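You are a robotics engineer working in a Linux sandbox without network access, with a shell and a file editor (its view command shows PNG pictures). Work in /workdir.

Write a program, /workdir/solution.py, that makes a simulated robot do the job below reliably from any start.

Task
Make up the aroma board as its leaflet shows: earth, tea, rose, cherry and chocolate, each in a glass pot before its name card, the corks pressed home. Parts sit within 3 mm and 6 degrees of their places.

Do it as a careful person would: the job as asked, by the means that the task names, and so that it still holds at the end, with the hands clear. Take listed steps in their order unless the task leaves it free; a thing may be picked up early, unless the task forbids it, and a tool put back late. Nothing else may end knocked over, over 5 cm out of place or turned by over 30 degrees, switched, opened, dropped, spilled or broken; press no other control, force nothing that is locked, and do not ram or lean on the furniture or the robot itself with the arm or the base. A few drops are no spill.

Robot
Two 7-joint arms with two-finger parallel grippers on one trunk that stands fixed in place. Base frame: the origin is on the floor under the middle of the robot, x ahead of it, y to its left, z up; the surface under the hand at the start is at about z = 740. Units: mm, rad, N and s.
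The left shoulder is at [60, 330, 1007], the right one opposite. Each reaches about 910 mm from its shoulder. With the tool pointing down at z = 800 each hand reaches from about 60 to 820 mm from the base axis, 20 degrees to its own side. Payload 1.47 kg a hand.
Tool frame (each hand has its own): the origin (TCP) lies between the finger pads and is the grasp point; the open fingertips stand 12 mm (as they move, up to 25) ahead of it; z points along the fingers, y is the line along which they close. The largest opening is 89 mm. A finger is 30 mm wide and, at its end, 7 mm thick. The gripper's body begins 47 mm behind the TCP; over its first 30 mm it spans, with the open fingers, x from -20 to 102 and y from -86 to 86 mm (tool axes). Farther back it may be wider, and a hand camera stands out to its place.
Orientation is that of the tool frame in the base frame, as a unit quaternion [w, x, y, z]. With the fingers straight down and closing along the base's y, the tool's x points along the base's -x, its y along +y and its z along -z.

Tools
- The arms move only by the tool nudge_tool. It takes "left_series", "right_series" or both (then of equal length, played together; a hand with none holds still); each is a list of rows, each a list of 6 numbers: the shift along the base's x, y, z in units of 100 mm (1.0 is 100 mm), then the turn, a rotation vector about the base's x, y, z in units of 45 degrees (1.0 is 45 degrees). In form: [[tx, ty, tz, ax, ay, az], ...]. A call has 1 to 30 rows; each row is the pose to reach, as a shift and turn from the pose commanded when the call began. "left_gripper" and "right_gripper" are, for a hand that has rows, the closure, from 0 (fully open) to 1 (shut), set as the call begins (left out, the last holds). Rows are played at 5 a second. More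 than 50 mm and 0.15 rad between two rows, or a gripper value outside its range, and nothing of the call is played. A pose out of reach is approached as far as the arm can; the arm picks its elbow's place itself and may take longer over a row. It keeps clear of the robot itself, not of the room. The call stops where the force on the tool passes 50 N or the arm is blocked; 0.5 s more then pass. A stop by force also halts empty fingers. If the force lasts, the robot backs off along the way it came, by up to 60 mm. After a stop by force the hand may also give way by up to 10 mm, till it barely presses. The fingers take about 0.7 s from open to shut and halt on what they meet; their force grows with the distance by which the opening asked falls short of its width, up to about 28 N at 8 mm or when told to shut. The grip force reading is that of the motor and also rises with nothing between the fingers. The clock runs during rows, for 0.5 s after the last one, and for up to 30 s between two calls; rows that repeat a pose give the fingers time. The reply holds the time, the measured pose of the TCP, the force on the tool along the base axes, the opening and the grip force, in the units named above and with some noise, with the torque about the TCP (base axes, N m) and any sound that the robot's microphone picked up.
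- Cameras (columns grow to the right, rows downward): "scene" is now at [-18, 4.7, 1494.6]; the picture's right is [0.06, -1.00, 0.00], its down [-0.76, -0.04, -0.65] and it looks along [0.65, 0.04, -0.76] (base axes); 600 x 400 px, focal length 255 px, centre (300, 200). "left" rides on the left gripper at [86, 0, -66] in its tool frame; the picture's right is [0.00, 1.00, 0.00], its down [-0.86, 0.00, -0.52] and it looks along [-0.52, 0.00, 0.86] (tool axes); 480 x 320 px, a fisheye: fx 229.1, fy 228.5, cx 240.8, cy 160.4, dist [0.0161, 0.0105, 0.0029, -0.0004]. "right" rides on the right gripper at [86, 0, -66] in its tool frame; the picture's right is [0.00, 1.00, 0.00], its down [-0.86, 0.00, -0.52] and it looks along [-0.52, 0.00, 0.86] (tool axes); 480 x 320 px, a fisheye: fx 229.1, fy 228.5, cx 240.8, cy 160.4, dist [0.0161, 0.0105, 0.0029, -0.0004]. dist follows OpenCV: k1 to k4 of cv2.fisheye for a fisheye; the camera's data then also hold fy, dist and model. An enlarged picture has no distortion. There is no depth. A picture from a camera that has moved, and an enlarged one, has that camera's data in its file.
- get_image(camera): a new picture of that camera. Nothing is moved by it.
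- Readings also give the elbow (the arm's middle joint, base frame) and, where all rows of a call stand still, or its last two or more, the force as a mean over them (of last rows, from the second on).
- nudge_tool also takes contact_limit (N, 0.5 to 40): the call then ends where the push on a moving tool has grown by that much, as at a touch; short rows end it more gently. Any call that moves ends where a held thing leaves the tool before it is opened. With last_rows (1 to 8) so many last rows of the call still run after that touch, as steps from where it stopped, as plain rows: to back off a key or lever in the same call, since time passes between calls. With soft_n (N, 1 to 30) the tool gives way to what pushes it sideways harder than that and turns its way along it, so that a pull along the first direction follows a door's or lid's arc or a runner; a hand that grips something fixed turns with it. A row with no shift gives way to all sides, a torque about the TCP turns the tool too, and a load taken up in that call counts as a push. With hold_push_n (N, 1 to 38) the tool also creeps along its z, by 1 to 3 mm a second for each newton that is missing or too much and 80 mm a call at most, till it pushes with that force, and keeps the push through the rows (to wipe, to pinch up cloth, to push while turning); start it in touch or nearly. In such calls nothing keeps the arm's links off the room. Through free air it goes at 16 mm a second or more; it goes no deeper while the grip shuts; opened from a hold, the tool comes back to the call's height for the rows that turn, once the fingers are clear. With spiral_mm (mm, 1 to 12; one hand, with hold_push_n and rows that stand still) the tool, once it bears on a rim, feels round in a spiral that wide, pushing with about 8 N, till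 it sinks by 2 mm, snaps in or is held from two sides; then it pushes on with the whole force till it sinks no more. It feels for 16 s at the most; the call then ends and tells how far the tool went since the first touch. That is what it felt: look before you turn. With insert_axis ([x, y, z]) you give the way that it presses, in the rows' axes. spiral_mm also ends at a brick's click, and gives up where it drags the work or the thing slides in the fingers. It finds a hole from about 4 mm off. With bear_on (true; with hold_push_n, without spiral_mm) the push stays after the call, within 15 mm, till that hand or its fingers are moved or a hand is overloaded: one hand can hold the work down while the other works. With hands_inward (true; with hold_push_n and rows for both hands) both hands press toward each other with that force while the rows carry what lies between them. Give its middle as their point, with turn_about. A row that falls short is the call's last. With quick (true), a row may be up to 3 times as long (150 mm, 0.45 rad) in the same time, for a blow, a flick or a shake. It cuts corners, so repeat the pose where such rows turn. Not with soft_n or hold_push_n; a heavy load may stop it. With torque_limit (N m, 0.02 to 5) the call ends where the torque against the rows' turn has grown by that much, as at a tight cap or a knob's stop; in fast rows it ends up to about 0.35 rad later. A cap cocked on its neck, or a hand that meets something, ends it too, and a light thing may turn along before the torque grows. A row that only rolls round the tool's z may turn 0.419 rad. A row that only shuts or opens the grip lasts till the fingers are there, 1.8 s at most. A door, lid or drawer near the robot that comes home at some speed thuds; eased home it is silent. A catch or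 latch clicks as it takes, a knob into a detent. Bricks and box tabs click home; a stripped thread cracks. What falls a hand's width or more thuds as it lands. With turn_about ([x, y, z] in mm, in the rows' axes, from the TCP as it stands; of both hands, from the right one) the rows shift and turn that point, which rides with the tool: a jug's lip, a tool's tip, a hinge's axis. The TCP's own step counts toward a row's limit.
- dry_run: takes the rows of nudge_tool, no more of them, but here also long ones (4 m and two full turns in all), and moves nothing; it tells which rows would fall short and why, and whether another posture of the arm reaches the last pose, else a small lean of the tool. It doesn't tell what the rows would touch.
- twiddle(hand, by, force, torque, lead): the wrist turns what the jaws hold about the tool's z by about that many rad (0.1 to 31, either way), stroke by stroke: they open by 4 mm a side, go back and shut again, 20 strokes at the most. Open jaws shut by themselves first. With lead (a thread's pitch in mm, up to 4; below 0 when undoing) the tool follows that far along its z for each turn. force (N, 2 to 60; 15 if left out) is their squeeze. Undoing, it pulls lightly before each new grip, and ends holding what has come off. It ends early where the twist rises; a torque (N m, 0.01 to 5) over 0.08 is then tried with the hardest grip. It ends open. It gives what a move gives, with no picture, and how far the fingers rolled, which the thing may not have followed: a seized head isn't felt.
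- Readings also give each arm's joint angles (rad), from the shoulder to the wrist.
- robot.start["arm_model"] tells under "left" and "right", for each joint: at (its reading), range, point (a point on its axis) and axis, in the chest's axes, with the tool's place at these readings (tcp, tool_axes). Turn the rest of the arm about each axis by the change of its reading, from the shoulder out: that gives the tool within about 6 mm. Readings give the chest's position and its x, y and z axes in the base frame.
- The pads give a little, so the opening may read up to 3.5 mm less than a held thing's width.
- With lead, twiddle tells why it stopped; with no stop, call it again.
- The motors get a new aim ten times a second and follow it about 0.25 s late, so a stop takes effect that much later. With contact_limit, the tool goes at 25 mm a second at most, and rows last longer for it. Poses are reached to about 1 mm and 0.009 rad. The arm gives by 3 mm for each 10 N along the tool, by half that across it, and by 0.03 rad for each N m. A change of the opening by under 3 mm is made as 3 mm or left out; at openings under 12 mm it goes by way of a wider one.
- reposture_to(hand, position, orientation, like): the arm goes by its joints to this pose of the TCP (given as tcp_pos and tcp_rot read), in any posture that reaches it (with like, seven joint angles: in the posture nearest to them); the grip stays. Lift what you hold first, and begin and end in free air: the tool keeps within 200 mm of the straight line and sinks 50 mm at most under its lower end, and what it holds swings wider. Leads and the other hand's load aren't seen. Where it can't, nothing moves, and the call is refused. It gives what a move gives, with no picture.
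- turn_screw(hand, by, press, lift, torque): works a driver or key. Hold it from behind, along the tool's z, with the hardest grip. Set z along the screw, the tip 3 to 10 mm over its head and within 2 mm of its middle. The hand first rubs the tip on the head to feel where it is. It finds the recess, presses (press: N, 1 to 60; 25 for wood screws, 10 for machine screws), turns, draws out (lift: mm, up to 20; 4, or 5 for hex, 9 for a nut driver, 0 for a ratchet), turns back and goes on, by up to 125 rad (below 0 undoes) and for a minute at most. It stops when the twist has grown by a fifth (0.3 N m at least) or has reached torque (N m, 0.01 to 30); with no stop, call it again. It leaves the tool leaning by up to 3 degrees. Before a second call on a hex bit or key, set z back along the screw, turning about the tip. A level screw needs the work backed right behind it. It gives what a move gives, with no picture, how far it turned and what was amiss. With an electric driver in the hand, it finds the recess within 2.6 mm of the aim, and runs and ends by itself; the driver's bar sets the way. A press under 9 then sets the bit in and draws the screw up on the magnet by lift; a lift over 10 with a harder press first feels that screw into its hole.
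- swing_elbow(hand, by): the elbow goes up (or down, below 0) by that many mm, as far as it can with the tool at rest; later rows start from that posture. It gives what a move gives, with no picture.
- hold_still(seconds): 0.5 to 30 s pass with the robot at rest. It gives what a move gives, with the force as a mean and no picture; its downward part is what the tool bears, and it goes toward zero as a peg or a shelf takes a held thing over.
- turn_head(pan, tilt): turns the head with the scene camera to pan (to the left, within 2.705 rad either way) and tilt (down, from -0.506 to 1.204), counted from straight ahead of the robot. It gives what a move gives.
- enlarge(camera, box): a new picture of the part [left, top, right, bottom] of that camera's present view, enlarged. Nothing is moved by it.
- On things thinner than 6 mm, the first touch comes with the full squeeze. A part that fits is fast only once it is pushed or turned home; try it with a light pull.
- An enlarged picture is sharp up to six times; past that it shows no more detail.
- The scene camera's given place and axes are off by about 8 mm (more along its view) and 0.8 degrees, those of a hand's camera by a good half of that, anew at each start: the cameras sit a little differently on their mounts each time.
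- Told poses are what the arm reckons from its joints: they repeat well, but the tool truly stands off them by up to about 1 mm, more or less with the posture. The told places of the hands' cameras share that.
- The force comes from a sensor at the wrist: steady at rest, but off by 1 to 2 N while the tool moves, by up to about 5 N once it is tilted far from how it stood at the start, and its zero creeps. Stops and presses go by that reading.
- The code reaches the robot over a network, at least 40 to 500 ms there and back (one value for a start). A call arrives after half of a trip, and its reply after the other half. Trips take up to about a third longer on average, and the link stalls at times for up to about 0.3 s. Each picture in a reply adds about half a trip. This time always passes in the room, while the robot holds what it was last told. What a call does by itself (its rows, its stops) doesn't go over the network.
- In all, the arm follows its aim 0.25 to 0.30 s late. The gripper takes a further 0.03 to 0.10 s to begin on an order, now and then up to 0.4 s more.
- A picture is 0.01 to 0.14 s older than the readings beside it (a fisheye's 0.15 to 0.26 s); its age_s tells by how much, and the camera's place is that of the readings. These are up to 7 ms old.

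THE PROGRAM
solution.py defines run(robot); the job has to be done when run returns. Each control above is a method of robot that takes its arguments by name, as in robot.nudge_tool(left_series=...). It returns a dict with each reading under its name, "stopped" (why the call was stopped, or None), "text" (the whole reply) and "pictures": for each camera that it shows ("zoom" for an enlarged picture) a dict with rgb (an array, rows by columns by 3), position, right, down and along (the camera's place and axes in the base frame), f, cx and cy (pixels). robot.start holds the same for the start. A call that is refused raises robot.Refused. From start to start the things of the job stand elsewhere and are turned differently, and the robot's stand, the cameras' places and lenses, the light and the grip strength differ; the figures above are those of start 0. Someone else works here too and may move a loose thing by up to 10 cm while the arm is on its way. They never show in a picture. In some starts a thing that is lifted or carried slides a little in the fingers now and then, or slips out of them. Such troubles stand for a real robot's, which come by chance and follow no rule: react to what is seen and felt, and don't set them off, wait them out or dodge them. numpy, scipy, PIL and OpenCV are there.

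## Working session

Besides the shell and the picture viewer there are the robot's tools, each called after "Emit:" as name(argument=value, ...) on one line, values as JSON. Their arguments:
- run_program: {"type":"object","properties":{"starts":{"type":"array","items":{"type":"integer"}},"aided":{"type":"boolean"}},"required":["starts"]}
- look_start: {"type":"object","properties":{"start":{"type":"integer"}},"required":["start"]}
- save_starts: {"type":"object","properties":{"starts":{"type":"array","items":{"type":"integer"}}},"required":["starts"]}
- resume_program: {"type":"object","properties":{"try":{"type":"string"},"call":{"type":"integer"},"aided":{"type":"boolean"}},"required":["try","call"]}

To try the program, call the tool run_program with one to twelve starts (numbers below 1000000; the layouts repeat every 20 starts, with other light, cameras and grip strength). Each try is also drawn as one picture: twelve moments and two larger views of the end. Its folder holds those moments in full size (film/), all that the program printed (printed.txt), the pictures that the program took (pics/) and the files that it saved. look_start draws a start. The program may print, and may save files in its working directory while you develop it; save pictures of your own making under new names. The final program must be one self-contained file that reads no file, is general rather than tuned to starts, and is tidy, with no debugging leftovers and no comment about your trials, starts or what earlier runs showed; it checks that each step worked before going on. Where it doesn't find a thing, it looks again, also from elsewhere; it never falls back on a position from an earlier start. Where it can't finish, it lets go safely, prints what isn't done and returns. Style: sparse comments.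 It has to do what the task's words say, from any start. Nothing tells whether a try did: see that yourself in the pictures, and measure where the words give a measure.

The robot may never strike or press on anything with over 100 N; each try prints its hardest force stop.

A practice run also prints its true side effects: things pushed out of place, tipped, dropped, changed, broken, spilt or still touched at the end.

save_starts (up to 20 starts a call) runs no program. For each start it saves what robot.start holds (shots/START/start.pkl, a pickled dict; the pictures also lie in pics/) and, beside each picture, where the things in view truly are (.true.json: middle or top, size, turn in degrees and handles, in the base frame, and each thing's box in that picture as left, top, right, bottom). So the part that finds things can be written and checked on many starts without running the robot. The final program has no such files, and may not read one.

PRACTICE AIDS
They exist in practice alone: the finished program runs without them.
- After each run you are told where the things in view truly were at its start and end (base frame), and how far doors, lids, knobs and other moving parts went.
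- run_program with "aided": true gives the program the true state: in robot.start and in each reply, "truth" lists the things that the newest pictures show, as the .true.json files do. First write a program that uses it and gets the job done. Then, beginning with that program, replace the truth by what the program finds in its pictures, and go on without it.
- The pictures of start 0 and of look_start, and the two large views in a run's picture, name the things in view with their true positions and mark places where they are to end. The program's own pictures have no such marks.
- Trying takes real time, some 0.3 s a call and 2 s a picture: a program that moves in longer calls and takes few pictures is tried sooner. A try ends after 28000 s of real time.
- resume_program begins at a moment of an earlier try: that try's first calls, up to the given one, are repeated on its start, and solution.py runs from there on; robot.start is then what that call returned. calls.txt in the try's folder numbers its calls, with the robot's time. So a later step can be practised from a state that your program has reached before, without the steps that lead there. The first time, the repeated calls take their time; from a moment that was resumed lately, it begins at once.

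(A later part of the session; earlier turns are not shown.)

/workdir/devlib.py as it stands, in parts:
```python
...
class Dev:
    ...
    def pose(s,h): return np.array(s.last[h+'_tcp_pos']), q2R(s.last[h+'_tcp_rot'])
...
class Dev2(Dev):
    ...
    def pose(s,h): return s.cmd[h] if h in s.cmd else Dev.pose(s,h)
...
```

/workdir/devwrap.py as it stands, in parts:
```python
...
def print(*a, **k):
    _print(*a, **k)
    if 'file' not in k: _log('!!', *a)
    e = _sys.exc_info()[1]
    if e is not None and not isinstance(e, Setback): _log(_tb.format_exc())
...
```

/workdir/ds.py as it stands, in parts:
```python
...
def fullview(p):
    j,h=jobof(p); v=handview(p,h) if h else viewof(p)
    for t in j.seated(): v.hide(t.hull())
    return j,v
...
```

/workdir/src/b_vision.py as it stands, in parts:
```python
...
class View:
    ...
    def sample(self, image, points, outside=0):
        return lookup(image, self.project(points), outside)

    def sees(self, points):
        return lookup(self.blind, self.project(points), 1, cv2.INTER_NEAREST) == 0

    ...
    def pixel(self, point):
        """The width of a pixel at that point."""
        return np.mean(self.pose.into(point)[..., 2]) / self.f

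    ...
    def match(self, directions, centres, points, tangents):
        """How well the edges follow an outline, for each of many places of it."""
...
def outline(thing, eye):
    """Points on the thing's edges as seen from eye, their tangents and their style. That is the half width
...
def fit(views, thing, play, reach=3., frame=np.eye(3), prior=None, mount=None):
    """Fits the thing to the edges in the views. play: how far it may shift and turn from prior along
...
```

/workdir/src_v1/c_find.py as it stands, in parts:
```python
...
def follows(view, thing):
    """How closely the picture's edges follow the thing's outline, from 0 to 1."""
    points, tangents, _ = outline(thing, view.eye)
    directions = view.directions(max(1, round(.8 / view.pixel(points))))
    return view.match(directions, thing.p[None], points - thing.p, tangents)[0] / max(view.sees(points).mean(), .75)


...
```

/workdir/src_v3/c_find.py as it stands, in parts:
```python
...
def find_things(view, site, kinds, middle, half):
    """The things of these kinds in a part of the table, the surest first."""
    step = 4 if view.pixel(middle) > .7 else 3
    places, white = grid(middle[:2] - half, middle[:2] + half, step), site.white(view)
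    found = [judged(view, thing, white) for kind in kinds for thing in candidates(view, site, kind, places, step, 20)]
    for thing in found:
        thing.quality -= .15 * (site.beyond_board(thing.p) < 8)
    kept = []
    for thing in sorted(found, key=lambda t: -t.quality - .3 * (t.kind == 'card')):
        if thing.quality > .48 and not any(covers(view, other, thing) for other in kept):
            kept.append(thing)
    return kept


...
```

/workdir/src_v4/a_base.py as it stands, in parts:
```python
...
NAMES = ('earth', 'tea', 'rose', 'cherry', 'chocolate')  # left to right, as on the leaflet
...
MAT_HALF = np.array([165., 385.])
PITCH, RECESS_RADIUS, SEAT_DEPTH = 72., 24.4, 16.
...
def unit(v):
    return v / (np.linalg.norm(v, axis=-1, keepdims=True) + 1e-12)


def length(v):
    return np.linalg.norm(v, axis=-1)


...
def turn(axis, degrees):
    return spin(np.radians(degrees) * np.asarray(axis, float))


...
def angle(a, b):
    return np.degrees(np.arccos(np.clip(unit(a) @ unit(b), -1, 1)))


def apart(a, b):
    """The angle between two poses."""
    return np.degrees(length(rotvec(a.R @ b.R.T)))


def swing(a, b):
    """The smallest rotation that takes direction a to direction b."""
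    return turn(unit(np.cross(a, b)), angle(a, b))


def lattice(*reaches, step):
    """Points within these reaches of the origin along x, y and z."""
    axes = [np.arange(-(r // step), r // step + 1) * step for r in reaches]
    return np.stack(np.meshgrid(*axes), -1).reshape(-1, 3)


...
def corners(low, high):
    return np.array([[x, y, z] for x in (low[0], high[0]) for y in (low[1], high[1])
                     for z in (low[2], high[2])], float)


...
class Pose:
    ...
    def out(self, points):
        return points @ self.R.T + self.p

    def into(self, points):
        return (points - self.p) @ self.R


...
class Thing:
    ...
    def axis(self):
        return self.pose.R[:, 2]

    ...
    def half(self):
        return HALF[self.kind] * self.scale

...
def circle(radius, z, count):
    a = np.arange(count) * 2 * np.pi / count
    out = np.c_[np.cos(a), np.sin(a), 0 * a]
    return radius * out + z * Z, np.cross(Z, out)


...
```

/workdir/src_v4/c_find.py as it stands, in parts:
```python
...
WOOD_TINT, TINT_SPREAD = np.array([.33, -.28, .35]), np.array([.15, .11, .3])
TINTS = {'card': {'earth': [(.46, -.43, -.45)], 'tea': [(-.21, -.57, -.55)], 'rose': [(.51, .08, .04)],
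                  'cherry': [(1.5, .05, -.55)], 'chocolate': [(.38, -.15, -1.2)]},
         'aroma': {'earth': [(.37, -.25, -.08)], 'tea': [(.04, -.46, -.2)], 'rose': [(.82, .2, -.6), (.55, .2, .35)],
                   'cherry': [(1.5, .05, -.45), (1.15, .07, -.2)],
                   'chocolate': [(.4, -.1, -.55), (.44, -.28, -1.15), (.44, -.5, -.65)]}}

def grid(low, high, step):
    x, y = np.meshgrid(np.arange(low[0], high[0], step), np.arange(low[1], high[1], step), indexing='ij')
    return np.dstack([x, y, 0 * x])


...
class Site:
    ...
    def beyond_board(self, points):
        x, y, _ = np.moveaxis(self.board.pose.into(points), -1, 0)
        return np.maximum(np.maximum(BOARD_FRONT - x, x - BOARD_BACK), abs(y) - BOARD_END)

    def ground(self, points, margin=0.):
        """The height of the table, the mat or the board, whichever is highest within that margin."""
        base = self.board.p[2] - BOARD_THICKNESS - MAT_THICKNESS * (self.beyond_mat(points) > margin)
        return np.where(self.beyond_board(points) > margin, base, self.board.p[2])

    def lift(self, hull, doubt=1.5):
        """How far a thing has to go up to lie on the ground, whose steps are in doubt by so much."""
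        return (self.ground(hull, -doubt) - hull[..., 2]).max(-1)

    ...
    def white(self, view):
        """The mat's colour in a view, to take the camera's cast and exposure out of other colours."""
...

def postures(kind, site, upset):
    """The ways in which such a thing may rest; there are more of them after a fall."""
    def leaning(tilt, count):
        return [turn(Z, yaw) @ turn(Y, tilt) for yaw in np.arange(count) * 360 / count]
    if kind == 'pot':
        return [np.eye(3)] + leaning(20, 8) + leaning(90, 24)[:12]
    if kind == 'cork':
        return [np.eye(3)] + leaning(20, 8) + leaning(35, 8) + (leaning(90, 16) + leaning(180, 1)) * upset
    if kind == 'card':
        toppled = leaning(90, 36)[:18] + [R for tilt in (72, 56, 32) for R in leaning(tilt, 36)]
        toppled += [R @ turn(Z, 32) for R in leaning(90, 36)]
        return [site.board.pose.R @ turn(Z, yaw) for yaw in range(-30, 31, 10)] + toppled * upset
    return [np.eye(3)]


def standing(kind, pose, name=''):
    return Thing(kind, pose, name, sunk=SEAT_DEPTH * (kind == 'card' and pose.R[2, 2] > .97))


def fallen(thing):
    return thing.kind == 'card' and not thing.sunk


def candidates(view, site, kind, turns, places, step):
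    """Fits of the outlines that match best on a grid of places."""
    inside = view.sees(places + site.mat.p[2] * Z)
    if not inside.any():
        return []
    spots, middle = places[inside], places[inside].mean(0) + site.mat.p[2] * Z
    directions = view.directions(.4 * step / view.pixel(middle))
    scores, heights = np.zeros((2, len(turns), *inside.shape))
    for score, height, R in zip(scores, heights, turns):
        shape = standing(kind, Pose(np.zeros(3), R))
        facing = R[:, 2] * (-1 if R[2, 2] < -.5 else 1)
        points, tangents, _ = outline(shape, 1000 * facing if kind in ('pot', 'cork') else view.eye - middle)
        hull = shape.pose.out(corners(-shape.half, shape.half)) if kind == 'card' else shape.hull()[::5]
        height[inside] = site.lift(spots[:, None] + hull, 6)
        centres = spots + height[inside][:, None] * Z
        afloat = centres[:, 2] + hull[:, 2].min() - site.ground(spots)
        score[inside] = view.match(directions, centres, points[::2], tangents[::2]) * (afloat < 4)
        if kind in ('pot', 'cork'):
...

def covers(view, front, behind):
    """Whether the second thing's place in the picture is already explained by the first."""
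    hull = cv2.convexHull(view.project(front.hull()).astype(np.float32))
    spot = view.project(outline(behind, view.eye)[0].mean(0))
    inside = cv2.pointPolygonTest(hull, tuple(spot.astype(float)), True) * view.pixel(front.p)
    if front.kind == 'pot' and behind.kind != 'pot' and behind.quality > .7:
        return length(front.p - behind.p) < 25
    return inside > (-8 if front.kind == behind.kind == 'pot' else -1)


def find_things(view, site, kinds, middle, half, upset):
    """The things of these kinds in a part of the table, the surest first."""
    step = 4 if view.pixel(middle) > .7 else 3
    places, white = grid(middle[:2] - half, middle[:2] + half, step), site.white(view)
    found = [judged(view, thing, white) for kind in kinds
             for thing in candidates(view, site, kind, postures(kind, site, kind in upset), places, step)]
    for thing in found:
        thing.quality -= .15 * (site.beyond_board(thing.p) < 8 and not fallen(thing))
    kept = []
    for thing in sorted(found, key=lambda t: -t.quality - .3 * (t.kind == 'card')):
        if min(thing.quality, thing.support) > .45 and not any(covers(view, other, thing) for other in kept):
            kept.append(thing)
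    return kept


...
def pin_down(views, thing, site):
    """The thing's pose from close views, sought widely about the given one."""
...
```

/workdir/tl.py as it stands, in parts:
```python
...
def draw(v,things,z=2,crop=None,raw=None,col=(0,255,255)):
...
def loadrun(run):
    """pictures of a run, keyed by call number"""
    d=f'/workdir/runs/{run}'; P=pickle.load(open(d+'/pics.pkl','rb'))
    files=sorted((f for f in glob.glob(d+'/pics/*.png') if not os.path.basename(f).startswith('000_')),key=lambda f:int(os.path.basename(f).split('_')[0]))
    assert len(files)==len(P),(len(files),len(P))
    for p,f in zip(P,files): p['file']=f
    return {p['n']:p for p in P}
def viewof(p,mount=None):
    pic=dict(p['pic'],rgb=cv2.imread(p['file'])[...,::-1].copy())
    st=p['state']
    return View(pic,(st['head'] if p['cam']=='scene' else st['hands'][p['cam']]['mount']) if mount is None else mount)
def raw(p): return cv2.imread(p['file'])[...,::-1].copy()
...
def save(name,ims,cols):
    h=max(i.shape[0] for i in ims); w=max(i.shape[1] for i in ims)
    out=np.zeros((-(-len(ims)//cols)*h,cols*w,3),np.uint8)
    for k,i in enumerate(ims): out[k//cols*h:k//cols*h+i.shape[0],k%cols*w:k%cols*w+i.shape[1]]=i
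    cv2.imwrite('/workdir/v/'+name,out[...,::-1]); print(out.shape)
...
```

```bash
cd /workdir; python - <<'E'
p='src/c_find.py'; s=open(p).read()
a=s.index("def postures(kind, site, upset):"); b=s.index("def covers(view, front, behind):")
new='''def postures(kind, site, upset):
    """The ways in which such a thing may stand and, after a fall, those in which it may lie."""
    def leaning(tilt, count, roll=0):
        return [turn(Z, yaw) @ turn(Y, tilt) @ turn(Z, roll) for yaw in np.arange(count) * 360 / count]
    if kind == 'pot':
        return [[np.eye(3)] + leaning(20, 8), leaning(90, 30)]
    if kind == 'cork':
        return [[np.eye(3)] + leaning(20, 8) + leaning(35, 8)] + [leaning(90, 20) + leaning(180, 1)] * upset
    if kind == 'card':
        yaws = range(-90, 90, 10) if upset else range(-30, 31, 10)
        toppled = [R for tilt in (106, 90, 76, 62, 45, 25) for roll in ((-28, 0, 28) if tilt > 70 else (0,))
                   for R in leaning(tilt, 36, roll)]
        return [[site.board.pose.R @ turn(Z, yaw) for yaw in yaws]] + [toppled] * upset
    return [[np.eye(3)]]


def standing(kind, pose, name=''):
    return Thing(kind, pose, name, sunk=SEAT_DEPTH * (kind == 'card' and pose.R[2, 2] > .97))


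def fallen(thing):
    return not thing.sunk if thing.kind == 'card' else thing.kind != 'aroma' and thing.axis[2] < .5


def tint(view, points, white):
    r, g, b = np.moveaxis((view.sample(view.rgb, points) + 5) / white, -1, 0)
    return np.log(np.stack([r / g, b / g, (r + g + b) / 3], -1))


def likeness(tints, kind):
    """For each name, how much of the thing has its colour."""
    gaps = [(((tints[..., None, :] - TINTS[kind][name]) / TINT_SPREAD) ** 2).sum(-1).min(-1) for name in NAMES]
    return np.exp(-np.array(gaps) / 2).mean(-1)


def printed(view, card, centres):
    """How clearly a card shows a name and an emblem over a blank foot, from 0 to 1, for each of its places."""
    face = np.sign((view.eye - centres[0]) @ card.pose.R[:, 0]) * card.half[0] * X
    name, emblem, foot = (view.sample(view.busy, centres[:, None] + (zone + face) @ card.pose.R.T) for zone in PRINT)
    return np.clip(np.minimum(name.mean(1), emblem.mean(1)) - np.median(foot, 1) - 1, 0, 2) / 2


def glassy(view, pot, centres):
    """How much paler a pot's body is than the ground on both sides of it, from 0 to 1, for each of its places."""
    aside = unit(np.cross(pot.axis, view.eye - centres))[:, None]
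    spine = centres[:, None] + np.outer([-18, -7, 4, 15], pot.axis)
    blue = [np.median(view.sample(view.rgb, spine + k * aside)[..., 2], 1) + 5 for k in (-29, -15, 0, 15, 29)]
    return np.clip(5 * np.log(np.min(blue[1:4], 0) / np.maximum(blue[0], blue[4])) + .2, 0, 1)


def near_print(view, points, white):
    """Whether there is something busy amid a card's colour just above these points."""
    middles = points[:, None] + np.outer([3, 13, 23, 33], Z)
    busy = view.sample(view.busy, middles[..., None, :] + circle(5, 0, 5)[0]).mean(-1) > 2.3
    busy[busy] = likeness(tint(view, middles[busy][:, None] + circle(17, 0, 10)[0], white), 'card').max(0) > .2
    return busy.any(1)


def candidates(view, site, kind, turns, places, step, white):
    """Fits of the outlines that match best on a grid of places."""
    inside, toppled = view.sees(places + site.mat.p[2] * Z), fallen(standing(kind, Pose(np.zeros(3), turns[0])))
    if toppled and kind == 'card':
        inside[inside] = near_print(view, places[inside] + site.mat.p[2] * Z, white)
    if not inside.any():
        return []
    spots, middle = places[inside], places[inside].mean(0) + site.mat.p[2] * Z
    directions = view.directions(.4 * step / view.pixel(middle))
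    scores, heights = np.zeros((2, len(turns), *inside.shape), np.float32)
    for score, height, R in zip(scores, heights, turns):
        shape = standing(kind, Pose(np.zeros(3), R))
        facing = R[:, 2] * (-1 if R[2, 2] < -.5 else 1)
        eye = 1000 * facing if kind in ('pot', 'cork') and not toppled else view.eye - middle
        points, tangents, _ = outline(shape, eye)
        hull = shape.pose.out(corners(-shape.half, shape.half)) if kind == 'card' else shape.hull()[::5]
        height[inside] = site.lift(spots[:, None] + hull, 6)
        centres = spots + height[inside][:, None] * Z
        merit = view.match(directions, centres, points[::2], tangents[::2])
        if toppled and kind == 'card':
            merit *= printed(view, shape, centres)
        elif toppled and kind == 'pot':
            merit = .7 * merit + .3 * glassy(view, shape, centres)
        elif kind in ('pot', 'cork') and not toppled:
            merit *= abs(unit(view.eye - centres) @ facing) > .3
        score[inside] = merit * (centres[:, 2] + hull[:, 2].min() - site.ground(spots) < 4)
    scores[1:] -= .04 * (kind != 'card' and not toppled)
    best, found = scores.max(0), []
    peaks = np.argwhere((best == maximum_filter(best, 2 * int(9 / step) + 1)) & (best > .35))
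    for i, j in sorted(peaks, key=lambda ij: -best[tuple(ij)])[:20]:
        k = scores[:, i, j].argmax()
        start = standing(kind, Pose(places[i, j] + heights[k, i, j] * Z, turns[k]))
        lean = .01 if kind == 'aroma' else 2 if start.axis[2] > .99 else 6
        found.append(fit([view], start, [8, 8, 6 if toppled and kind == 'card' else 1.5, lean, lean, 10], step + 1))
    return found


def face_of(thing, eye):
    """Points spread over the side of the thing that shows its colour."""
    spots = np.vstack([circle(r, 0, 16)[0] for r in (.25, .45, .62, .78)])
    if thing.kind == 'card':
        return thing.pose.out((spots[:, [2, 0, 1]] + np.sign(thing.pose.into(eye)[0]) * X) * thing.half)
    if thing.kind == 'aroma' or fallen(thing):
        return thing.p + min(thing.half) * spots @ swing(Z, eye - thing.p).T
    return thing.pose.out((spots + np.sign(thing.pose.into(eye)[2]) * Z) * thing.half)


def gilding(view, pot):
    """The share of the rim that is yellower or brighter than what lies on both sides of it."""
    points, tangents, style = outline(pot, view.eye)
    aside = (style[:, 0] + max(.8, 2 * view.pixel(points)))[:, None] * unit(np.cross(points - view.eye, tangents))
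    rim, gold = view.sample(view.rgb, points), np.array([[.3, .7, -1], [.2, .8, 0]]).T
    inner, outer = ((rim - view.sample(view.rgb, points + side * aside)) @ gold for side in (-1, 1))
    counted = (style[:, 0] > 0) & view.sees(points)
    return (np.minimum(inner, outer).max(1) > 4)[counted].sum() / max(counted.sum(), 16)


def judged(view, thing, white):
    """The thing with its quality, from its edges and its colour."""
    tints = tint(view, face_of(thing, view.eye), white)
    _, blue, bright = np.median(tints, 0)
    corky = blue < -.35 and bright > -.1
    quality, facing = follows(view, thing), abs(unit(view.eye - thing.p) @ thing.axis) > .25
    if thing.kind == 'pot':
        gold = gilding(view, thing)
        if fallen(thing):
            quality = (.55 * quality + .3 * gold + .35 * glassy(view, thing, thing.p[None])[0]) * (gold > .1)
        else:
            quality = (.7 * quality + .4 * gold) * (facing and gold > .3)
        quality *= not corky
    elif thing.kind == 'cork':
        quality *= corky * (1 if fallen(thing) else 1.1 * facing)
    else:
        thing.likeness = likeness(tints, thing.kind)
        thing.name = NAMES[thing.likeness.argmax()]
        quality *= min(1, .4 + 2 * thing.likeness.max()) * (1.1 if thing.kind == 'card' else 1)
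        quality *= printed(view, thing, thing.p[None])[0] if fallen(thing) else 1
    return replace(thing, quality=quality)


'''
s=s[:a]+new+s[b:]
s=s.replace('''    found = [judged(view, thing, white) for kind in kinds
             for thing in candidates(view, site, kind, postures(kind, site, kind in upset), places, step)]''','''    found = [judged(view, thing, white) for kind in kinds for turns in postures(kind, site, kind in upset)
             for thing in candidates(view, site, kind, turns, places, step, white)]''')
s=s.replace('''TINTS = {'card': {'earth': [(.46, -.43, -.45)], 'tea': [(-.21, -.57, -.55)], 'rose': [(.51, .08, .04)],
                  'cherry': [(1.5, .05, -.55)], 'chocolate': [(.38, -.15, -1.2)]},''','''TINTS = {'card': {'earth': [(.46, -.43, -.45), (.42, -.32, .1)], 'tea': [(-.21, -.57, -.55), (-.24, -.43, .05)],
                  'rose': [(.51, .08, .04), (.37, .14, .7)], 'cherry': [(1.5, .05, -.55), (1.5, .2, 0)],
                  'chocolate': [(.38, -.15, -1.2), (.3, 0, -.5)]},''')
s=s.replace('''

def grid(low, high, step):''','''
# Places on a card's face: its name, its emblem and its blank foot.
PRINT = lattice(0, 8, 0, step=4) + 29 * Z, lattice(0, 9, 0, step=3) + 6 * Z, lattice(0, 12, 6, step=6)[::2] - 19 * Z


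def grid(low, high, step):''')
open(p,'w').write(s)
E
sed -i 's/    return print_on_top(views\[0\],th) if kind==.card. else th/    return max([th,replace(th,pose=th.pose@Pose(np.zeros(3),turn(X,180)))],key=lambda t:sum(printed(v,t,t.p[None])[0] for v in views)) if kind=="card" else th/' ds.py
cat > ev.py <<'E'
"""detection on the labelled set: python ev.py kind [step]"""
from ds import *
S=pickle.load(open('ds.pkl','rb')); kind=sys.argv[1]; stp=int(sys.argv[2]) if len(sys.argv)>2 else 1
for k,d in S.items():
    if d['kind']!=kind or (len(sys.argv)>3 and sys.argv[3] not in k[0]): continue
    P=loadrun(k[0]); th=Thing(kind,Pose(d['p'],d['R']),d['name']); print(k)
    for n in d['ns'][::stp]:
        p=P[n]; j,v=fullview(p); t0=time.time()
        F=find_things(v,j.site,{kind},th.p,170,{kind}); dt=time.time()-t0
        T=[np.array(t['centre'],float) for t in p['truth'] or [] if isinstance(t,dict)]
        hit=[f for f in F if length((f.p-th.p)[:2])<25]
        false=[f for f in F if f not in hit and min(length(f.p-c) for c in T)>12]
        nrm=th.pose.R[:,0] if kind=='card' else th.axis
        print(f'  {n} {p["cam"][:2]} px{v.pixel(th.p):.2f} face{unit(v.eye-th.p)@nrm:.2f} {dt:.1f}s',
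              [f'{f.name[:4]} q{f.quality:.2f} s{f.support:.2f} d{length(f.p-th.p):.1f} a{angle(f.axis,th.axis):.0f}' for f in hit],
              'FALSE' if false else '',[f'{f.name[:4]}{f.p.round().astype(int)} t{angle(f.axis,Z):.0f} q{f.quality:.2f}' for f in false])
E
python ev.py pot > o1.txt & python ev.py card 2 > o2.txt; wait; cat o1.txt o2.txt | cut -c1-220
```

```text
('014_start11', 'small glass pot', (375.0, 302.0, 763.0))
  329 le px1.15 face-0.56 1.6s [' q0.72 s0.94 d2.6 a1']  []
  332 le px1.03 face-0.35 1.4s [' q0.77 s0.92 d1.6 a2']  []
  340 sc px0.91 face0.17 0.9s [' q0.77 s0.93 d3.0 a3']  []
  948 le px1.16 face-0.48 1.0s [' q0.66 s0.95 d2.7 a3']  []
  961 le px1.09 face-0.10 1.1s [' q0.79 s0.84 d2.1 a8']  []
  971 le px1.28 face-0.37 1.4s [' q0.69 s0.86 d2.0 a5']  []
  977 le px1.09 face-0.10 0.5s []  []
  980 le px1.18 face0.44 1.2s [' q0.86 s0.88 d2.0 a3']  []
('014_start17', 'small glass pot', (435.0, 55.0, 763.0))
  46 sc px0.99 face0.51 1.5s [' q0.91 s0.80 d3.1 a4'] FALSE ['[576  86 800] t88 q0.52', '[571 -65 803] t22 q0.50']
  320 le px0.95 face0.01 1.7s [' q0.55 s0.63 d5.2 a3'] FALSE ['[588 -67 801] t93 q0.60']
  328 ri px1.16 face-0.02 1.4s [' q0.75 s0.62 d3.7 a4'] FALSE ['[585  41 800] t95 q0.83', '[546  -3 773] t89 q0.56', '[546 -71 773] t87 q0.51']
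  342 le px1.18 face-0.06 1.6s [' q0.56 s0.57 d5.9 a15']  []
  347 ri px1.18 face0.36 0.9s [' q0.72 s0.55 d3.3 a3'] FALSE ['[446 172 763] t88 q0.64']
  355 le px1.17 face0.36 1.3s [' q0.70 s0.69 d1.4 a2']  []
  578 le px0.72 face-0.23 1.2s [' q0.80 s0.92 d2.3 a3']  []
  602 le px0.71 face-0.10 1.3s [' q0.59 s0.46 d2.2 a11'] FALSE ['[ 581 -103  800] t90 q0.60', '[585  -1 793] t93 q0.46']
  682 le px0.72 face-0.06 1.2s []  []
('013_start0', 'chocolate name card', (709.0, 131.0, 769.0))
  394 le px1.04 face0.90 5.5s ['choc q0.91 s0.97 d3.4 a2', 'choc q0.65 s0.70 d32.0 a64'] FALSE ['choc[664 116 790] t89 q0.51']
  404 le px0.88 face0.66 2.9s ['choc q0.97 s0.86 d2.1 a2'] FALSE ['choc[744 132 762] t106 q0.52']
  420 le px0.93 face0.71 3.3s ['choc q0.92 s0.90 d1.7 a3', 'choc q0.50 s0.48 d24.0 a106'] FALSE ['choc[664 124 818] t1 q0.57']
('013_start9', 'tea name card', (709.0, -358.0, 769.0))
  195 ri px1.09 face0.88 5.0s ['tea q0.97 s1.00 d5.5 a1', 'tea q0.65 s0.70 d31.7 a63'] FALSE ['rose[ 676 -202  819] t1 q0.58', 'choc[ 665 -294  793] t88 q0.56', 'eart[ 868 -371  781] t3 q0.48', 'choc[ 875 -212  751] t74 
  207 ri px0.50 face0.92 4.2s ['tea q1.00 s0.95 d7.6 a2'] FALSE ['choc[ 698 -310  791] t0 q0.53', 'choc[ 668 -294  790] t88 q0.53']
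  212 sc px1.19 face0.29 5.4s ['tea q0.47 s0.50 d21.8 a93'] FALSE ['choc[ 590 -255  792] t106 q0.56', 'eart[ 651 -297  781] t109 q0.49']
  222 ri px1.15 face0.80 5.1s ['tea q0.93 s0.82 d1.3 a3'] FALSE ['choc[ 634 -353  792] t90 q0.57', 'rose[ 666 -231  819] t0 q0.52', 'choc[ 863 -254  781] t0 q0.50', 'choc[ 870 -229  781] t2 q0.46']
  294 ri px1.01 face0.41 5.1s ['tea q0.93 s0.98 d1.5 a1'] FALSE ['choc[ 567 -257  791] t1 q0.61', 'eart[ 802 -388  766] t111 q0.61', 'rose[ 857 -249  781] t0 q0.48']
  324 ri px0.68 face0.72 3.9s ['tea q0.98 s0.82 d4.6 a2']  []
  330 ri px0.65 face0.82 4.3s ['tea q0.99 s0.66 d2.9 a3'] FALSE ['choc[ 663 -207  789] t90 q0.62']
  340 ri px0.75 face0.66 4.1s ['tea q1.01 s0.77 d3.8 a1'] FALSE ['rose[ 858 -253  781] t0 q0.51', 'choc[ 875 -229  781] t2 q0.50']
  358 ri px1.20 face0.76 5.3s ['tea q0.94 s0.82 d1.6 a4'] FALSE ['choc[ 631 -349  804] t76 q0.53', 'choc[ 873 -229  764] t72 q0.50', 'cher[ 719 -275  788] t22 q0.46']
('013_start9', 'rose name card', (745.0, -34.0, 764.0))
  287 ri px1.16 face-1.00 4.8s ['rose q1.08 s1.00 d1.6 a2'] FALSE ['rose[652 -43 818] t0 q0.62', 'choc[ 770 -100  769] t89 q0.55', 'choc[ 864 -108  781] t1 q0.50']
  291 sc px1.45 face-0.88 7.1s ['rose q0.61 s0.53 d30.0 a72'] FALSE ['eart[ 651 -210  781] t106 q0.57', 'eart[ 647 -121  781] t105 q0.52', 'eart[ 605 -173  803] t107 q0.51']
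  297 ri px0.71 face-0.94 3.0s ['rose q1.08 s0.81 d1.4 a0'] FALSE ['rose[756 -69 791] t1 q0.66']
  304 ri px0.66 face-0.92 4.1s ['rose q1.04 s0.81 d10.1 a14'] FALSE ['choc[ 665 -179  790] t89 q0.56', 'choc[ 665 -120  792] t90 q0.55']
  318 ri px1.11 face-0.86 4.8s ['rose q1.05 s0.81 d0.6 a0']  []
  378 ri px1.18 face-0.76 5.0s ['rose q0.91 s0.92 d0.7 a0'] FALSE ['rose[ 669 -129  818] t2 q0.51', 'choc[589 -72 788] t26 q0.49']
  401 le px1.14 face-0.88 3.4s ['rose q1.08 s0.81 d1.0 a0']  []
('013_start9', 'cherry name card', (697.0, -275.0, 773.0))
  355 ri px1.12 face0.85 5.5s ['cher q0.90 s0.84 d5.0 a5', 'cher q0.56 s0.54 d31.0 a58'] FALSE ['choc[ 635 -352  793] t90 q0.53', 'choc[ 708 -320  791] t2 q0.50']
  364 ri px0.53 face0.56 7.8s ['cher q0.99 s0.83 d8.7 a1'] FALSE ['eart[ 809 -383  765] t75 q0.54']
  370 sc px1.29 face0.22 9.0s [] FALSE ['eart[ 654 -215  781] t108 q0.60', 'eart[ 663 -149  783] t75 q0.53', 'eart[ 602 -243  803] t106 q0.51', 'eart[ 603 -174  803] t109 q0.48', 'choc[ 656 -293  781] t106 q0.45']
  381 ri px1.14 face0.69 5.3s ['cher q0.95 s0.74 d2.9 a3', 'cher q0.51 s0.47 d22.6 a57'] FALSE ['choc[ 666 -165  818] t1 q0.48']
('013_start9', 'rose name card', (741.0, -35.0, 763.0))
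  448 le px1.04 face-0.98 6.2s ['rose q1.08 s1.00 d0.5 a0'] FALSE ['choc[731 -93 791] t1 q0.58', 'choc[734  -6 791] t0 q0.46', 'choc[ 598 -160  815] t25 q0.45']
('013_start9', 'chocolate name card', (729.0, -138.0, 760.0))
  448 le px1.05 face-0.80 6.0s ['choc q0.96 s0.91 d0.1 a2'] FALSE ['rose[704 -38 772] t62 q0.48']
('013_start7', 'tea name card', (730.0, 82.0, 761.0))
  116 le px1.16 face0.96 6.0s ['tea q0.95 s0.92 d4.1 a9'] FALSE ['rose[649 190 817] t1 q0.54', 'rose[856  47 779] t0 q0.52', 'rose[663  61 817] t0 q0.46', 'choc[663 190 817] t1 q0.45', 'tea[693  92 771] t64 q0.45']
  128 le px0.55 face0.84 5.4s ['tea q0.81 s0.69 d3.1 a12']  []
  139 le px1.16 face0.87 5.8s ['tea q0.98 s0.96 d13.6 a7'] FALSE ['rose[772 242 770] t108 q0.53', 'rose[667  81 817] t1 q0.46']
  204 le px1.17 face0.93 6.6s ['tea q0.97 s0.95 d3.3 a11'] FALSE ['rose[667 156 817] t0 q0.62', 'choc[665  14 817] t2 q0.51', 'eart[747 227 790] t0 q0.48', 'rose[854  49 779] t0 q0.45']
  230 le px0.96 face0.93 6.7s ['tea q0.81 s0.79 d8.2 a7', 'tea q0.60 s0.59 d34.4 a78']  []
  269 le px0.55 face0.92 9.4s ['tea q0.61 s0.46 d32.3 a78'] FALSE ['cher[765  12 775] t74 q0.77']
  277 le px0.59 face0.88 4.4s ['tea q0.94 s0.82 d10.9 a8']  []
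  300 le px0.54 face0.99 5.3s ['tea q0.92 s0.91 d14.5 a6']  []
  314 le px1.11 face0.93 5.4s ['tea q0.90 s0.93 d4.8 a32'] FALSE ['choc[674  43 792] t88 q0.53', 'choc[743  46 790] t0 q0.53', 'rose[858  47 780] t3 q0.47']
  418 le px0.78 face0.84 4.7s ['tea q1.01 s0.82 d7.8 a1'] FALSE ['eart[899 -36 764] t109 q0.51', 'choc[896 178 781] t2 q0.49']
  450 le px1.02 face0.88 6.4s ['tea q1.01 s0.88 d4.6 a1'] FALSE ['choc[669 152 794] t91 q0.69', 'choc[741 165 790] t0 q0.62']
  686 le px0.82 face0.83 4.7s ['tea q0.97 s0.83 d9.2 a2'] FALSE ['choc[740 119 790] t1 q0.61', 'choc[672 185 794] t89 q0.51', 'tea[765  66 790] t1 q0.46']
('013_start7', 'rose name card', (510.0, 171.0, 752.0))
  222 le px0.99 face-0.99 2.9s ['rose q1.03 s0.78 d9.1 a13'] FALSE ['eart[475 130 779] t0 q0.59', 'eart[476 270 779] t1 q0.55']
  250 le px0.41 face-0.71 3.5s ['rose q1.01 s0.85 d1.7 a1'] FALSE ['eart[435 217 762] t75 q0.49']
('012_start0', 'cherry name card', (706.0, -26.0, 770.0))
  141 sc px1.15 face0.30 8.5s [] FALSE ['choc[774 135 765] t106 q0.97', 'eart[ 803 -149  765] t105 q0.58', 'eart[606  -3 803] t102 q0.57', 'eart[604  99 803] t109 q0.49', 'cher[728 -10 764] t90 q0.48']
  175 ri px1.19 face0.49 6.9s ['cher q0.81 s0.99 d8.9 a2'] FALSE ['choc[563 143 791] t1 q0.47', 'rose[871   1 780] t1 q0.46']
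```

```bash
cd /workdir; python - <<'E'
p='src/c_find.py'; s=open(p).read()
s=s.replace('''    return np.clip(5 * np.log(np.min(blue[1:4], 0) / np.maximum(blue[0], blue[4])) + .2, 0, 1)
''','''    return np.clip(5 * np.log(np.min(blue[1:4], 0) / np.maximum(blue[0], blue[4])) + .2, 0, 1) * view.sees(spine).all(1)
''')
s=s.replace('''        quality *= min(1, .4 + 2 * thing.likeness.max()) * (1.1 if thing.kind == 'card' else 1)
        quality *= printed(view, thing, thing.p[None])[0] if fallen(thing) else 1
''','''        quality *= min(1, .4 + 2 * thing.likeness.max())
    if thing.kind == 'card':
        clear = printed(view, thing, thing.p[None])[0]
        quality *= .8 + .35 * clear if thing.sunk else clear * (1 if -.15 < thing.axis[2] < .65 else .85)
''')
s=s.replace('''    inside, toppled = view.sees(places + site.mat.p[2] * Z), fallen(standing(kind, Pose(np.zeros(3), turns[0])))
''','''    inside = view.sees(places + site.mat.p[2] * Z) & (site.mat.pose.into(places)[..., 0] < MAT_HALF[0] + 15)
    toppled = fallen(standing(kind, Pose(np.zeros(3), turns[0])))
''')
s=s.replace("thing.quality -= .15 * (site.beyond_board(thing.p) < 8 and not fallen(thing))","thing.quality -= .15 * (site.beyond_board(thing.p) < 8)")
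open(p,'w').write(s)
E
python ev.py pot > o1.txt & python ev.py card 2 > o2.txt; wait; cat o1.txt o2.txt | cut -c1-200 | grep -v "q\(0.[89]\|1.\).. s.... d.\..* \[\]$"
cat > ev2.py <<'E'
"""pin_down on pairs of hand views: python ev2.py kind"""
from ds import *
S=pickle.load(open('ds.pkl','rb')); kind=sys.argv[1]
for k,d in S.items():
    if d['kind']!=kind or (len(sys.argv)>2 and sys.argv[2] not in k[0]): continue
    P=loadrun(k[0]); th=Thing(kind,Pose(d['p'],d['R']),d['name']); print(k)
    ns=[n for n in d['ns'] if P[n]['cam']!='scene' and viewof(P[n]).pixel(th.p)<1][:6]
    for a,b in zip(ns,ns[1:]):
        j,v=fullview(P[a]); _,w=fullview(P[b])
        F=[f for f in find_things(v,j.site,{kind},th.p,60,{kind}) if length((f.p-th.p)[:2])<25]
        if not F: print('  none',a); continue
        t0=time.time(); f=replace(max(F,key=lambda f:f.quality),name=th.name); g=pin_down([v],f,j.site); h=pin_down([v,w],g,j.site)
        e=lambda f:f'{(f.p-np.array(k[2])).round(1)} a{apart(f.pose,th.pose) if kind=="card" else angle(f.axis,th.axis):.0f} s{f.support:.2f}'
        print(' ',a,b,P[a]['cam'][0],P[b]['cam'][0],e(f),'|',e(g),'|',e(h),f'fol{follows(w,h):.2f} {time.time()-t0:.1f}s')
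E
python ev2.py card > o2.txt & python ev2.py pot > o1.txt; wait; cat o1.txt o2.txt
```

```text
('014_start11', 'small glass pot', (375.0, 302.0, 763.0))
  329 le px1.15 face-0.56 1.8s [' q0.72 s0.94 d2.6 a1']  []
  332 le px1.03 face-0.35 1.3s [' q0.77 s0.92 d1.6 a2']  []
  340 sc px0.91 face0.17 0.8s [' q0.77 s0.93 d3.0 a3']  []
  948 le px1.16 face-0.48 1.0s [' q0.66 s0.95 d2.7 a3']  []
  961 le px1.09 face-0.10 1.1s [' q0.79 s0.84 d2.1 a8']  []
  971 le px1.28 face-0.37 1.6s [' q0.69 s0.86 d2.0 a5']  []
  977 le px1.09 face-0.10 0.5s []  []
  980 le px1.18 face0.44 1.5s [' q0.86 s0.88 d2.0 a3']  []
('014_start17', 'small glass pot', (435.0, 55.0, 763.0))
  46 sc px0.99 face0.51 1.9s [' q0.91 s0.80 d3.1 a4'] FALSE ['[571 -65 803] t22 q0.50']
  320 le px0.95 face0.01 1.8s [' q0.55 s0.63 d5.2 a3']  []
  328 ri px1.16 face-0.02 1.3s [' q0.75 s0.62 d3.7 a4'] FALSE ['[546  -3 773] t89 q0.56', '[546 -71 773] t87 q0.51']
  342 le px1.18 face-0.06 1.7s [' q0.56 s0.57 d5.9 a15']  []
  347 ri px1.18 face0.36 1.0s [' q0.72 s0.55 d3.3 a3'] FALSE ['[446 172 763] t88 q0.64']
  355 le px1.17 face0.36 1.4s [' q0.70 s0.69 d1.4 a2']  []
  578 le px0.72 face-0.23 1.2s [' q0.80 s0.92 d2.3 a3']  []
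  602 le px0.71 face-0.10 1.2s [' q0.59 s0.46 d2.2 a11']  []
  682 le px0.72 face-0.06 1.0s []  []
('013_start0', 'chocolate name card', (709.0, 131.0, 769.0))
  394 le px1.04 face0.90 5.0s ['choc q0.83 s0.97 d3.4 a2', 'choc q0.47 s0.70 d32.0 a64']  []
  404 le px0.88 face0.66 2.8s ['choc q0.88 s0.86 d2.1 a2']  []
  420 le px0.93 face0.71 3.1s ['choc q0.84 s0.90 d1.7 a3']  []
('013_start9', 'tea name card', (709.0, -358.0, 769.0))
  195 ri px1.09 face0.88 3.8s ['tea q0.89 s1.00 d5.5 a1', 'tea q0.47 s0.70 d31.7 a63']  []
  207 ri px0.50 face0.92 3.9s ['tea q0.91 s0.95 d7.6 a2']  []
  212 sc px1.19 face0.29 5.4s []  []
  222 ri px1.15 face0.80 3.9s ['tea q0.85 s0.82 d1.3 a3']  []
  294 ri px1.01 face0.41 4.5s ['tea q0.84 s0.98 d1.5 a1'] FALSE ['eart[ 802 -388  766] t111 q0.47']
  324 ri px0.68 face0.72 3.8s ['tea q0.89 s0.82 d4.6 a2']  []
  330 ri px0.65 face0.82 4.1s ['tea q0.90 s0.66 d2.9 a3']  []
  340 ri px0.75 face0.66 3.4s ['tea q0.92 s0.77 d3.8 a1']  []
  358 ri px1.20 face0.76 4.4s ['tea q0.85 s0.82 d1.6 a4']  []
('013_start9', 'rose name card', (745.0, -34.0, 764.0))
  287 ri px1.16 face-1.00 3.8s ['rose q0.98 s1.00 d1.6 a2'] FALSE ['choc[ 770 -100  769] t89 q0.50']
  291 sc px1.45 face-0.88 6.1s []  []
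  297 ri px0.71 face-0.94 2.7s ['rose q0.98 s0.81 d1.4 a0'] FALSE ['rose[756 -69 791] t1 q0.48']
  304 ri px0.66 face-0.92 4.0s ['rose q0.94 s0.81 d10.1 a14']  []
  318 ri px1.11 face-0.86 3.9s ['rose q0.95 s0.81 d0.6 a0']  []
  378 ri px1.18 face-0.76 3.7s ['rose q0.82 s0.92 d0.7 a0']  []
  401 le px1.14 face-0.88 2.7s ['rose q0.98 s0.81 d1.0 a0']  []
('013_start9', 'cherry name card', (697.0, -275.0, 773.0))
  355 ri px1.12 face0.85 4.6s ['cher q0.82 s0.84 d5.0 a5']  []
  364 ri px0.53 face0.56 6.2s ['cher q0.90 s0.83 d8.7 a1'] FALSE ['eart[ 809 -383  765] t75 q0.49']
  370 sc px1.29 face0.22 7.9s []  []
  381 ri px1.14 face0.69 4.6s ['cher q0.86 s0.74 d2.9 a3']  []
('013_start9', 'rose name card', (741.0, -35.0, 763.0))
  448 le px1.04 face-0.98 4.8s ['rose q0.98 s1.00 d0.5 a0']  []
('013_start9', 'chocolate name card', (729.0, -138.0, 760.0))
  448 le px1.05 face-0.80 4.8s ['choc q0.87 s0.91 d0.1 a2']  []
('013_start7', 'tea name card', (730.0, 82.0, 761.0))
  116 le px1.16 face0.96 4.5s ['tea q0.86 s0.92 d4.1 a9']  []
  128 le px0.55 face0.84 5.2s ['tea q0.73 s0.69 d3.1 a12']  []
  139 le px1.16 face0.87 5.2s ['tea q0.89 s0.96 d13.6 a7']  []
  204 le px1.17 face0.93 5.1s ['tea q0.88 s0.95 d3.3 a11']  []
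  230 le px0.96 face0.93 5.6s ['tea q0.74 s0.79 d8.2 a7']  []
  269 le px0.55 face0.92 6.5s [] FALSE ['cher[765  12 775] t74 q0.70']
  277 le px0.59 face0.88 3.1s ['tea q0.86 s0.82 d10.9 a8']  []
  300 le px0.54 face0.99 5.2s ['tea q0.84 s0.91 d14.5 a6']  []
  314 le px1.11 face0.93 4.0s ['tea q0.69 s0.93 d4.8 a32']  []
  418 le px0.78 face0.84 3.5s ['tea q0.92 s0.82 d7.8 a1'] FALSE ['cher[735  14 774] t116 q0.46']
  450 le px1.02 face0.88 4.5s ['tea q0.69 s0.78 d3.4 a28'] FALSE ['choc[669 152 794] t91 q0.47', 'choc[741 161 790] t0 q0.46']
  686 le px0.82 face0.83 3.4s ['tea q0.88 s0.83 d9.3 a2']  []
('013_start7', 'rose name card', (510.0, 171.0, 752.0))
  222 le px0.99 face-0.99 3.1s ['rose q0.94 s0.78 d9.1 a13']  []
  250 le px0.41 face-0.71 3.3s ['rose q0.92 s0.85 d1.7 a1']  []
('012_start0', 'cherry name card', (706.0, -26.0, 770.0))
  141 sc px1.15 face0.30 6.9s [] FALSE ['choc[774 135 765] t106 q0.75', 'eart[ 803 -149  765] t105 q0.45']
  175 ri px1.19 face0.49 5.8s ['cher q0.74 s0.99 d8.9 a2']  []
('014_start11', 'small glass pot', (375.0, 302.0, 763.0))
('014_start17', 'small glass pot', (435.0, 55.0, 763.0))
  320 578 l l [-2.5 -1.5 -0.1] a4 s0.66 | [-2.5 -1.5 -0.3] a4 s0.66 | [-1.6 -2.3 -2.3] a4 s0.66 fol0.57 1.8s
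  578 602 l l [ 0.   0.3 -0.3] a3 s0.87 | [-0.3 -0.  -1.2] a4 s0.95 | [ 0.3 -0.4  1.2] a7 s0.79 fol0.47 1.8s
  602 682 l l [ 0.4  0.5 -0.4] a5 s0.72 | [ 0.3 -2.1  5.3] a22 s0.79 | [ 0.1 -0.5 -1.7] a5 s0.76 fol0.59 1.8s
('013_start0', 'chocolate name card', (709.0, 131.0, 769.0))
  399 404 r l [ 2.1 -1.5 -4.7] a177 s0.78 | [-0.4 -0.6 -0.5] a180 s0.99 | [ 1.1 -0.2 -2.1] a179 s0.89 fol0.88 1.9s
  404 417 l l [ 5.5 -1.2 -5. ] a180 s0.96 | [1.  0.4 0.9] a178 s0.87 | [ 1.6 -0.3 -2.1] a180 s0.88 fol0.90 1.9s
  417 420 l l [-2.   2.8  3.6] a174 s0.87 | [ 1.   0.6 -0.2] a180 s0.97 | [ 0.7 -0.3 -1.5] a180 s0.97 fol0.87 2.0s
('013_start9', 'tea name card', (709.0, -358.0, 769.0))
  204 207 r r [ 1.2 -0.4 -8.1] a180 s1.00 | [-0.3 -0.4  0.4] a173 s0.91 | [-0.4 -0.8 -0.7] a180 s0.87 fol0.88 1.8s
  207 216 r r [5.4 0.  7.2] a157 s0.69 | [-0.4 -0.9 -1.6] a179 s0.99 | [-0.7 -0.5 -1.4] a176 s0.91 fol0.89 2.2s
  216 324 r r [ 1.  -0.5 -6.3] a179 s1.00 | [-0.4 -0.5  1.5] a170 s0.85 | [0.5 0.3 0.4] a179 s0.84 fol0.86 1.8s
  324 327 r r [ 3.4 -1.6 -5.9] a178 s0.85 | [-0.6 -0.1 -0.1] a180 s0.83 | [-0.8 -0.4 -0.3] a180 s0.84 fol0.89 1.9s
  327 330 r r [ 3.3 -1.6 -6.1] a179 s0.86 | [-1.   0.   0.9] a179 s0.85 | [-0.1  0.5  1.7] a178 s0.82 fol0.88 1.9s
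('013_start9', 'rose name card', (745.0, -34.0, 764.0))
  294 297 r r [16.   5.3 -4.8] a34 s0.87 | [12.9  5.2 -5.6] a15 s0.98 | [ 1.4  1.1 -0.2] a2 s0.96 fol0.99 2.0s
  297 301 r r [0.9 0.2 1.5] a2 s0.81 | [ 1.3  1.1 -0.1] a1 s0.99 | [ 0.4  0.1 -0.1] a2 s0.93 fol0.98 1.8s
  301 304 r r [ 0.2 -0.2  0.2] a3 s0.81 | [ 0.1 -0.3  0.5] a3 s0.81 | [ 0.6  0.1 -0.1] a1 s0.83 fol0.98 1.8s
  304 307 r r [ 1.4  1.  -5.5] a35 s0.70 | [ 0.6  1.  -2.7] a2 s0.88 | [ 0.9  0.5 -0.4] a1 s0.84 fol0.73 1.6s
  307 431 r r [-7.6 -4.1 23.6] a50 s0.53 | [-14.1  -4.7  21.6] a36 s0.58 | [-6.5 -3.4 16.8] a24 s0.59 fol0.78 1.7s
('013_start9', 'cherry name card', (697.0, -275.0, 773.0))
  364 367 r r [ 0.6 -0.8 -8.2] a179 s0.82 | [-0.1  0.8 -0.8] a180 s1.00 | [-0.6  0.8 -0.7] a180 s1.00 fol0.92 1.7s
('013_start9', 'rose name card', (741.0, -35.0, 763.0))
('013_start9', 'chocolate name card', (729.0, -138.0, 760.0))
('013_start7', 'tea name card', (730.0, 82.0, 761.0))
  125 128 l l [  4.8  -8.8 -11.2] a171 s0.65 | [ 1.1 -3.5 -3.3] a169 s0.70 | [ 1.2 -3.4 -4.3] a169 s0.70 fol0.87 1.7s
  128 207 l l [  4.3  -7.6 -13.9] a168 s0.74 | [ 1.6 -3.8 -5.2] a168 s0.76 | [ 3.2 -4.2 -5.5] a168 s0.71 fol0.84 1.7s
  207 230 l l [ 2.1 -3.6 -5.3] a138 s0.71 | [ 1.3 -3.3 -4.5] a168 s0.66 | [ 2.8 -2.6 -4.1] a169 s0.68 fol0.73 1.6s
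  230 247 l l [ 5.3 -2.7 -6.5] a171 s0.82 | [ 1.8 -2.6 -2.4] a167 s0.82 | [ 5.5 -0.3 -3.8] a172 s0.71 fol0.78 1.9s
  247 269 l l [ 7.4  0.6 -8.2] a173 s0.84 | [ 5.9  0.1 -4.2] a172 s0.81 | [ 3.5 -2.  -1.6] a171 s0.59 fol0.53 1.8s
('013_start7', 'rose name card', (510.0, 171.0, 752.0))
  222 250 l l [-3.7 -1.   8. ] a27 s0.81 | [-1.4 -1.   1.5] a2 s1.00 | [-1.3 -0.4 -0.3] a0 s1.00 fol0.87 1.8s
('012_start0', 'cherry name card', (706.0, -26.0, 770.0))
```

```bash
cd /workdir; cat > x8.py <<'E'
from ds import *
ims=[]
for run,n,c in (('012_start0',141,[756,100,770]),('013_start7',269,[732,50,761]),('013_start7',314,[732,82,761]),('013_start9',307,[745,-34,764])):
    p=loadrun(run)[n]; j,v=fullview(p); c=np.array(c,float); w=j.site.white(v); step=4 if v.pixel(c)>.7 else 3
    F=[judged(v,t,w) for turns in postures('card',j.site,True) for t in candidates(v,j.site,'card',turns,grid(c[:2]-90,c[:2]+90,step),step,w)]
    F=sorted(F,key=lambda t:-t.quality)[:5]; print(run,n,[(t['name'][:4],t['centre'],t['tilt']) for t in p['truth'] if 'card' in t['name']])
    for f in F: print('   ',f.name,f.p,f'tilt{angle(f.axis,Z):.0f} q{f.quality:.2f} s{f.support:.2f} fol{follows(v,f):.2f} pr{printed(v,f,f.p[None])[0]:.2f} like{f.likeness.max():.2f}')
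    ims.append(cv2.resize(draw(v,F[:2],raw=raw(p)),(660,660)))
save('a.png',ims,2)
E
python x8.py
```

```text
012_start0 141 [('eart', [665.0, 194.0, 802.0], 0), ('tea ', [666.0, 122.0, 802.0], 2), ('rose', [665.0, 50.0, 802.0], 0), ('cher', [706.0, -26.0, 770.0], 63), ('choc', [756.0, 130.0, 790.0], 0)]
    chocolate [790.87 136.67 754.3 ] tilt105 q0.76 s0.76 fol0.90 pr1.00 like0.56
    chocolate [763.54 131.3  790.32] tilt0 q0.64 s0.70 fol0.61 pr0.73 like0.56
    chocolate [731.85 104.35 790.5 ] tilt1 q0.43 s0.70 fol0.54 pr0.00 like0.33
    chocolate [822.17 112.17 761.54] tilt59 q0.38 s0.62 fol0.59 pr0.73 like0.24
    rose [666.34  54.37 801.43] tilt75 q0.38 s0.35 fol0.38 pr1.00 like0.41
013_start7 269 [('eart', [667.0, 244.0, 802.0], 0), ('tea ', [732.0, 82.0, 761.0], 78), ('rose', [669.0, 100.0, 802.0], 0), ('cher', [756.0, 19.0, 790.0], 0), ('choc', [756.0, 180.0, 790.0], 0)]
    cherry [765.01  14.99 789.77] tilt0 q0.64 s0.53 fol0.56 pr1.00 like0.30
    tea [742.61  70.62 790.62] tilt1 q0.45 s0.68 fol0.56 pr0.00 like0.37
    rose [731.81  48.17 790.04] tilt1 q0.37 s0.51 fol0.41 pr0.28 like0.31
    tea [764.13  73.62 760.35] tilt105 q0.32 s0.46 fol0.50 pr0.76 like0.32
    earth [798.45 118.26 765.92] tilt107 q0.32 s0.18 fol0.42 pr0.88 like0.48
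013_start7 314 [('eart', [667.0, 244.0, 802.0], 0), ('tea ', [732.0, 82.0, 761.0], 78), ('rose', [669.0, 100.0, 802.0], 0), ('cher', [735.0, 23.0, 790.0], 0), ('choc', [756.0, 180.0, 790.0], 0)]
    tea [727.15  83.22 743.32] tilt87 q0.87 s0.95 fol0.87 pr1.00 like0.63
    chocolate [673.64  42.99 792.65] tilt88 q0.48 s0.63 fol0.54 pr1.00 like0.24
    tea [710.36  81.05 790.  ] tilt0 q0.45 s0.60 fol0.56 pr0.00 like0.75
    chocolate [743.48  48.15 789.85] tilt0 q0.40 s0.46 fol0.50 pr0.00 like0.33
    rose [732.63  21.49 789.53] tilt1 q0.38 s1.00 fol0.83 pr0.00 like0.08
013_start9 307 [('eart', [665.0, -56.0, 802.0], 0), ('tea ', [709.0, -358.0, 769.0], 64), ('rose', [745.0, -34.0, 764.0], 72), ('cher', [756.0, -280.0, 790.0], 0), ('choc', [756.0, -120.0, 790.0], 0)]
    chocolate [ 755.18 -119.44  790.03] tilt0 q0.86 s1.00 fol0.88 pr0.51 like0.59
    rose [734.   -40.27 791.08] tilt2 q0.65 s0.46 fol0.56 pr1.00 like0.80
    chocolate [ 757.51 -119.77  784.03] tilt21 q0.58 s0.68 fol0.68 pr1.00 like0.65
    chocolate [ 770.32 -123.89  766.08] tilt106 q0.56 s0.57 fol0.66 pr1.00 like0.56
    chocolate [780.88 -96.27 791.01] tilt0 q0.50 s0.74 fol0.63 pr0.00 like0.58
(1320, 1320, 3)
```

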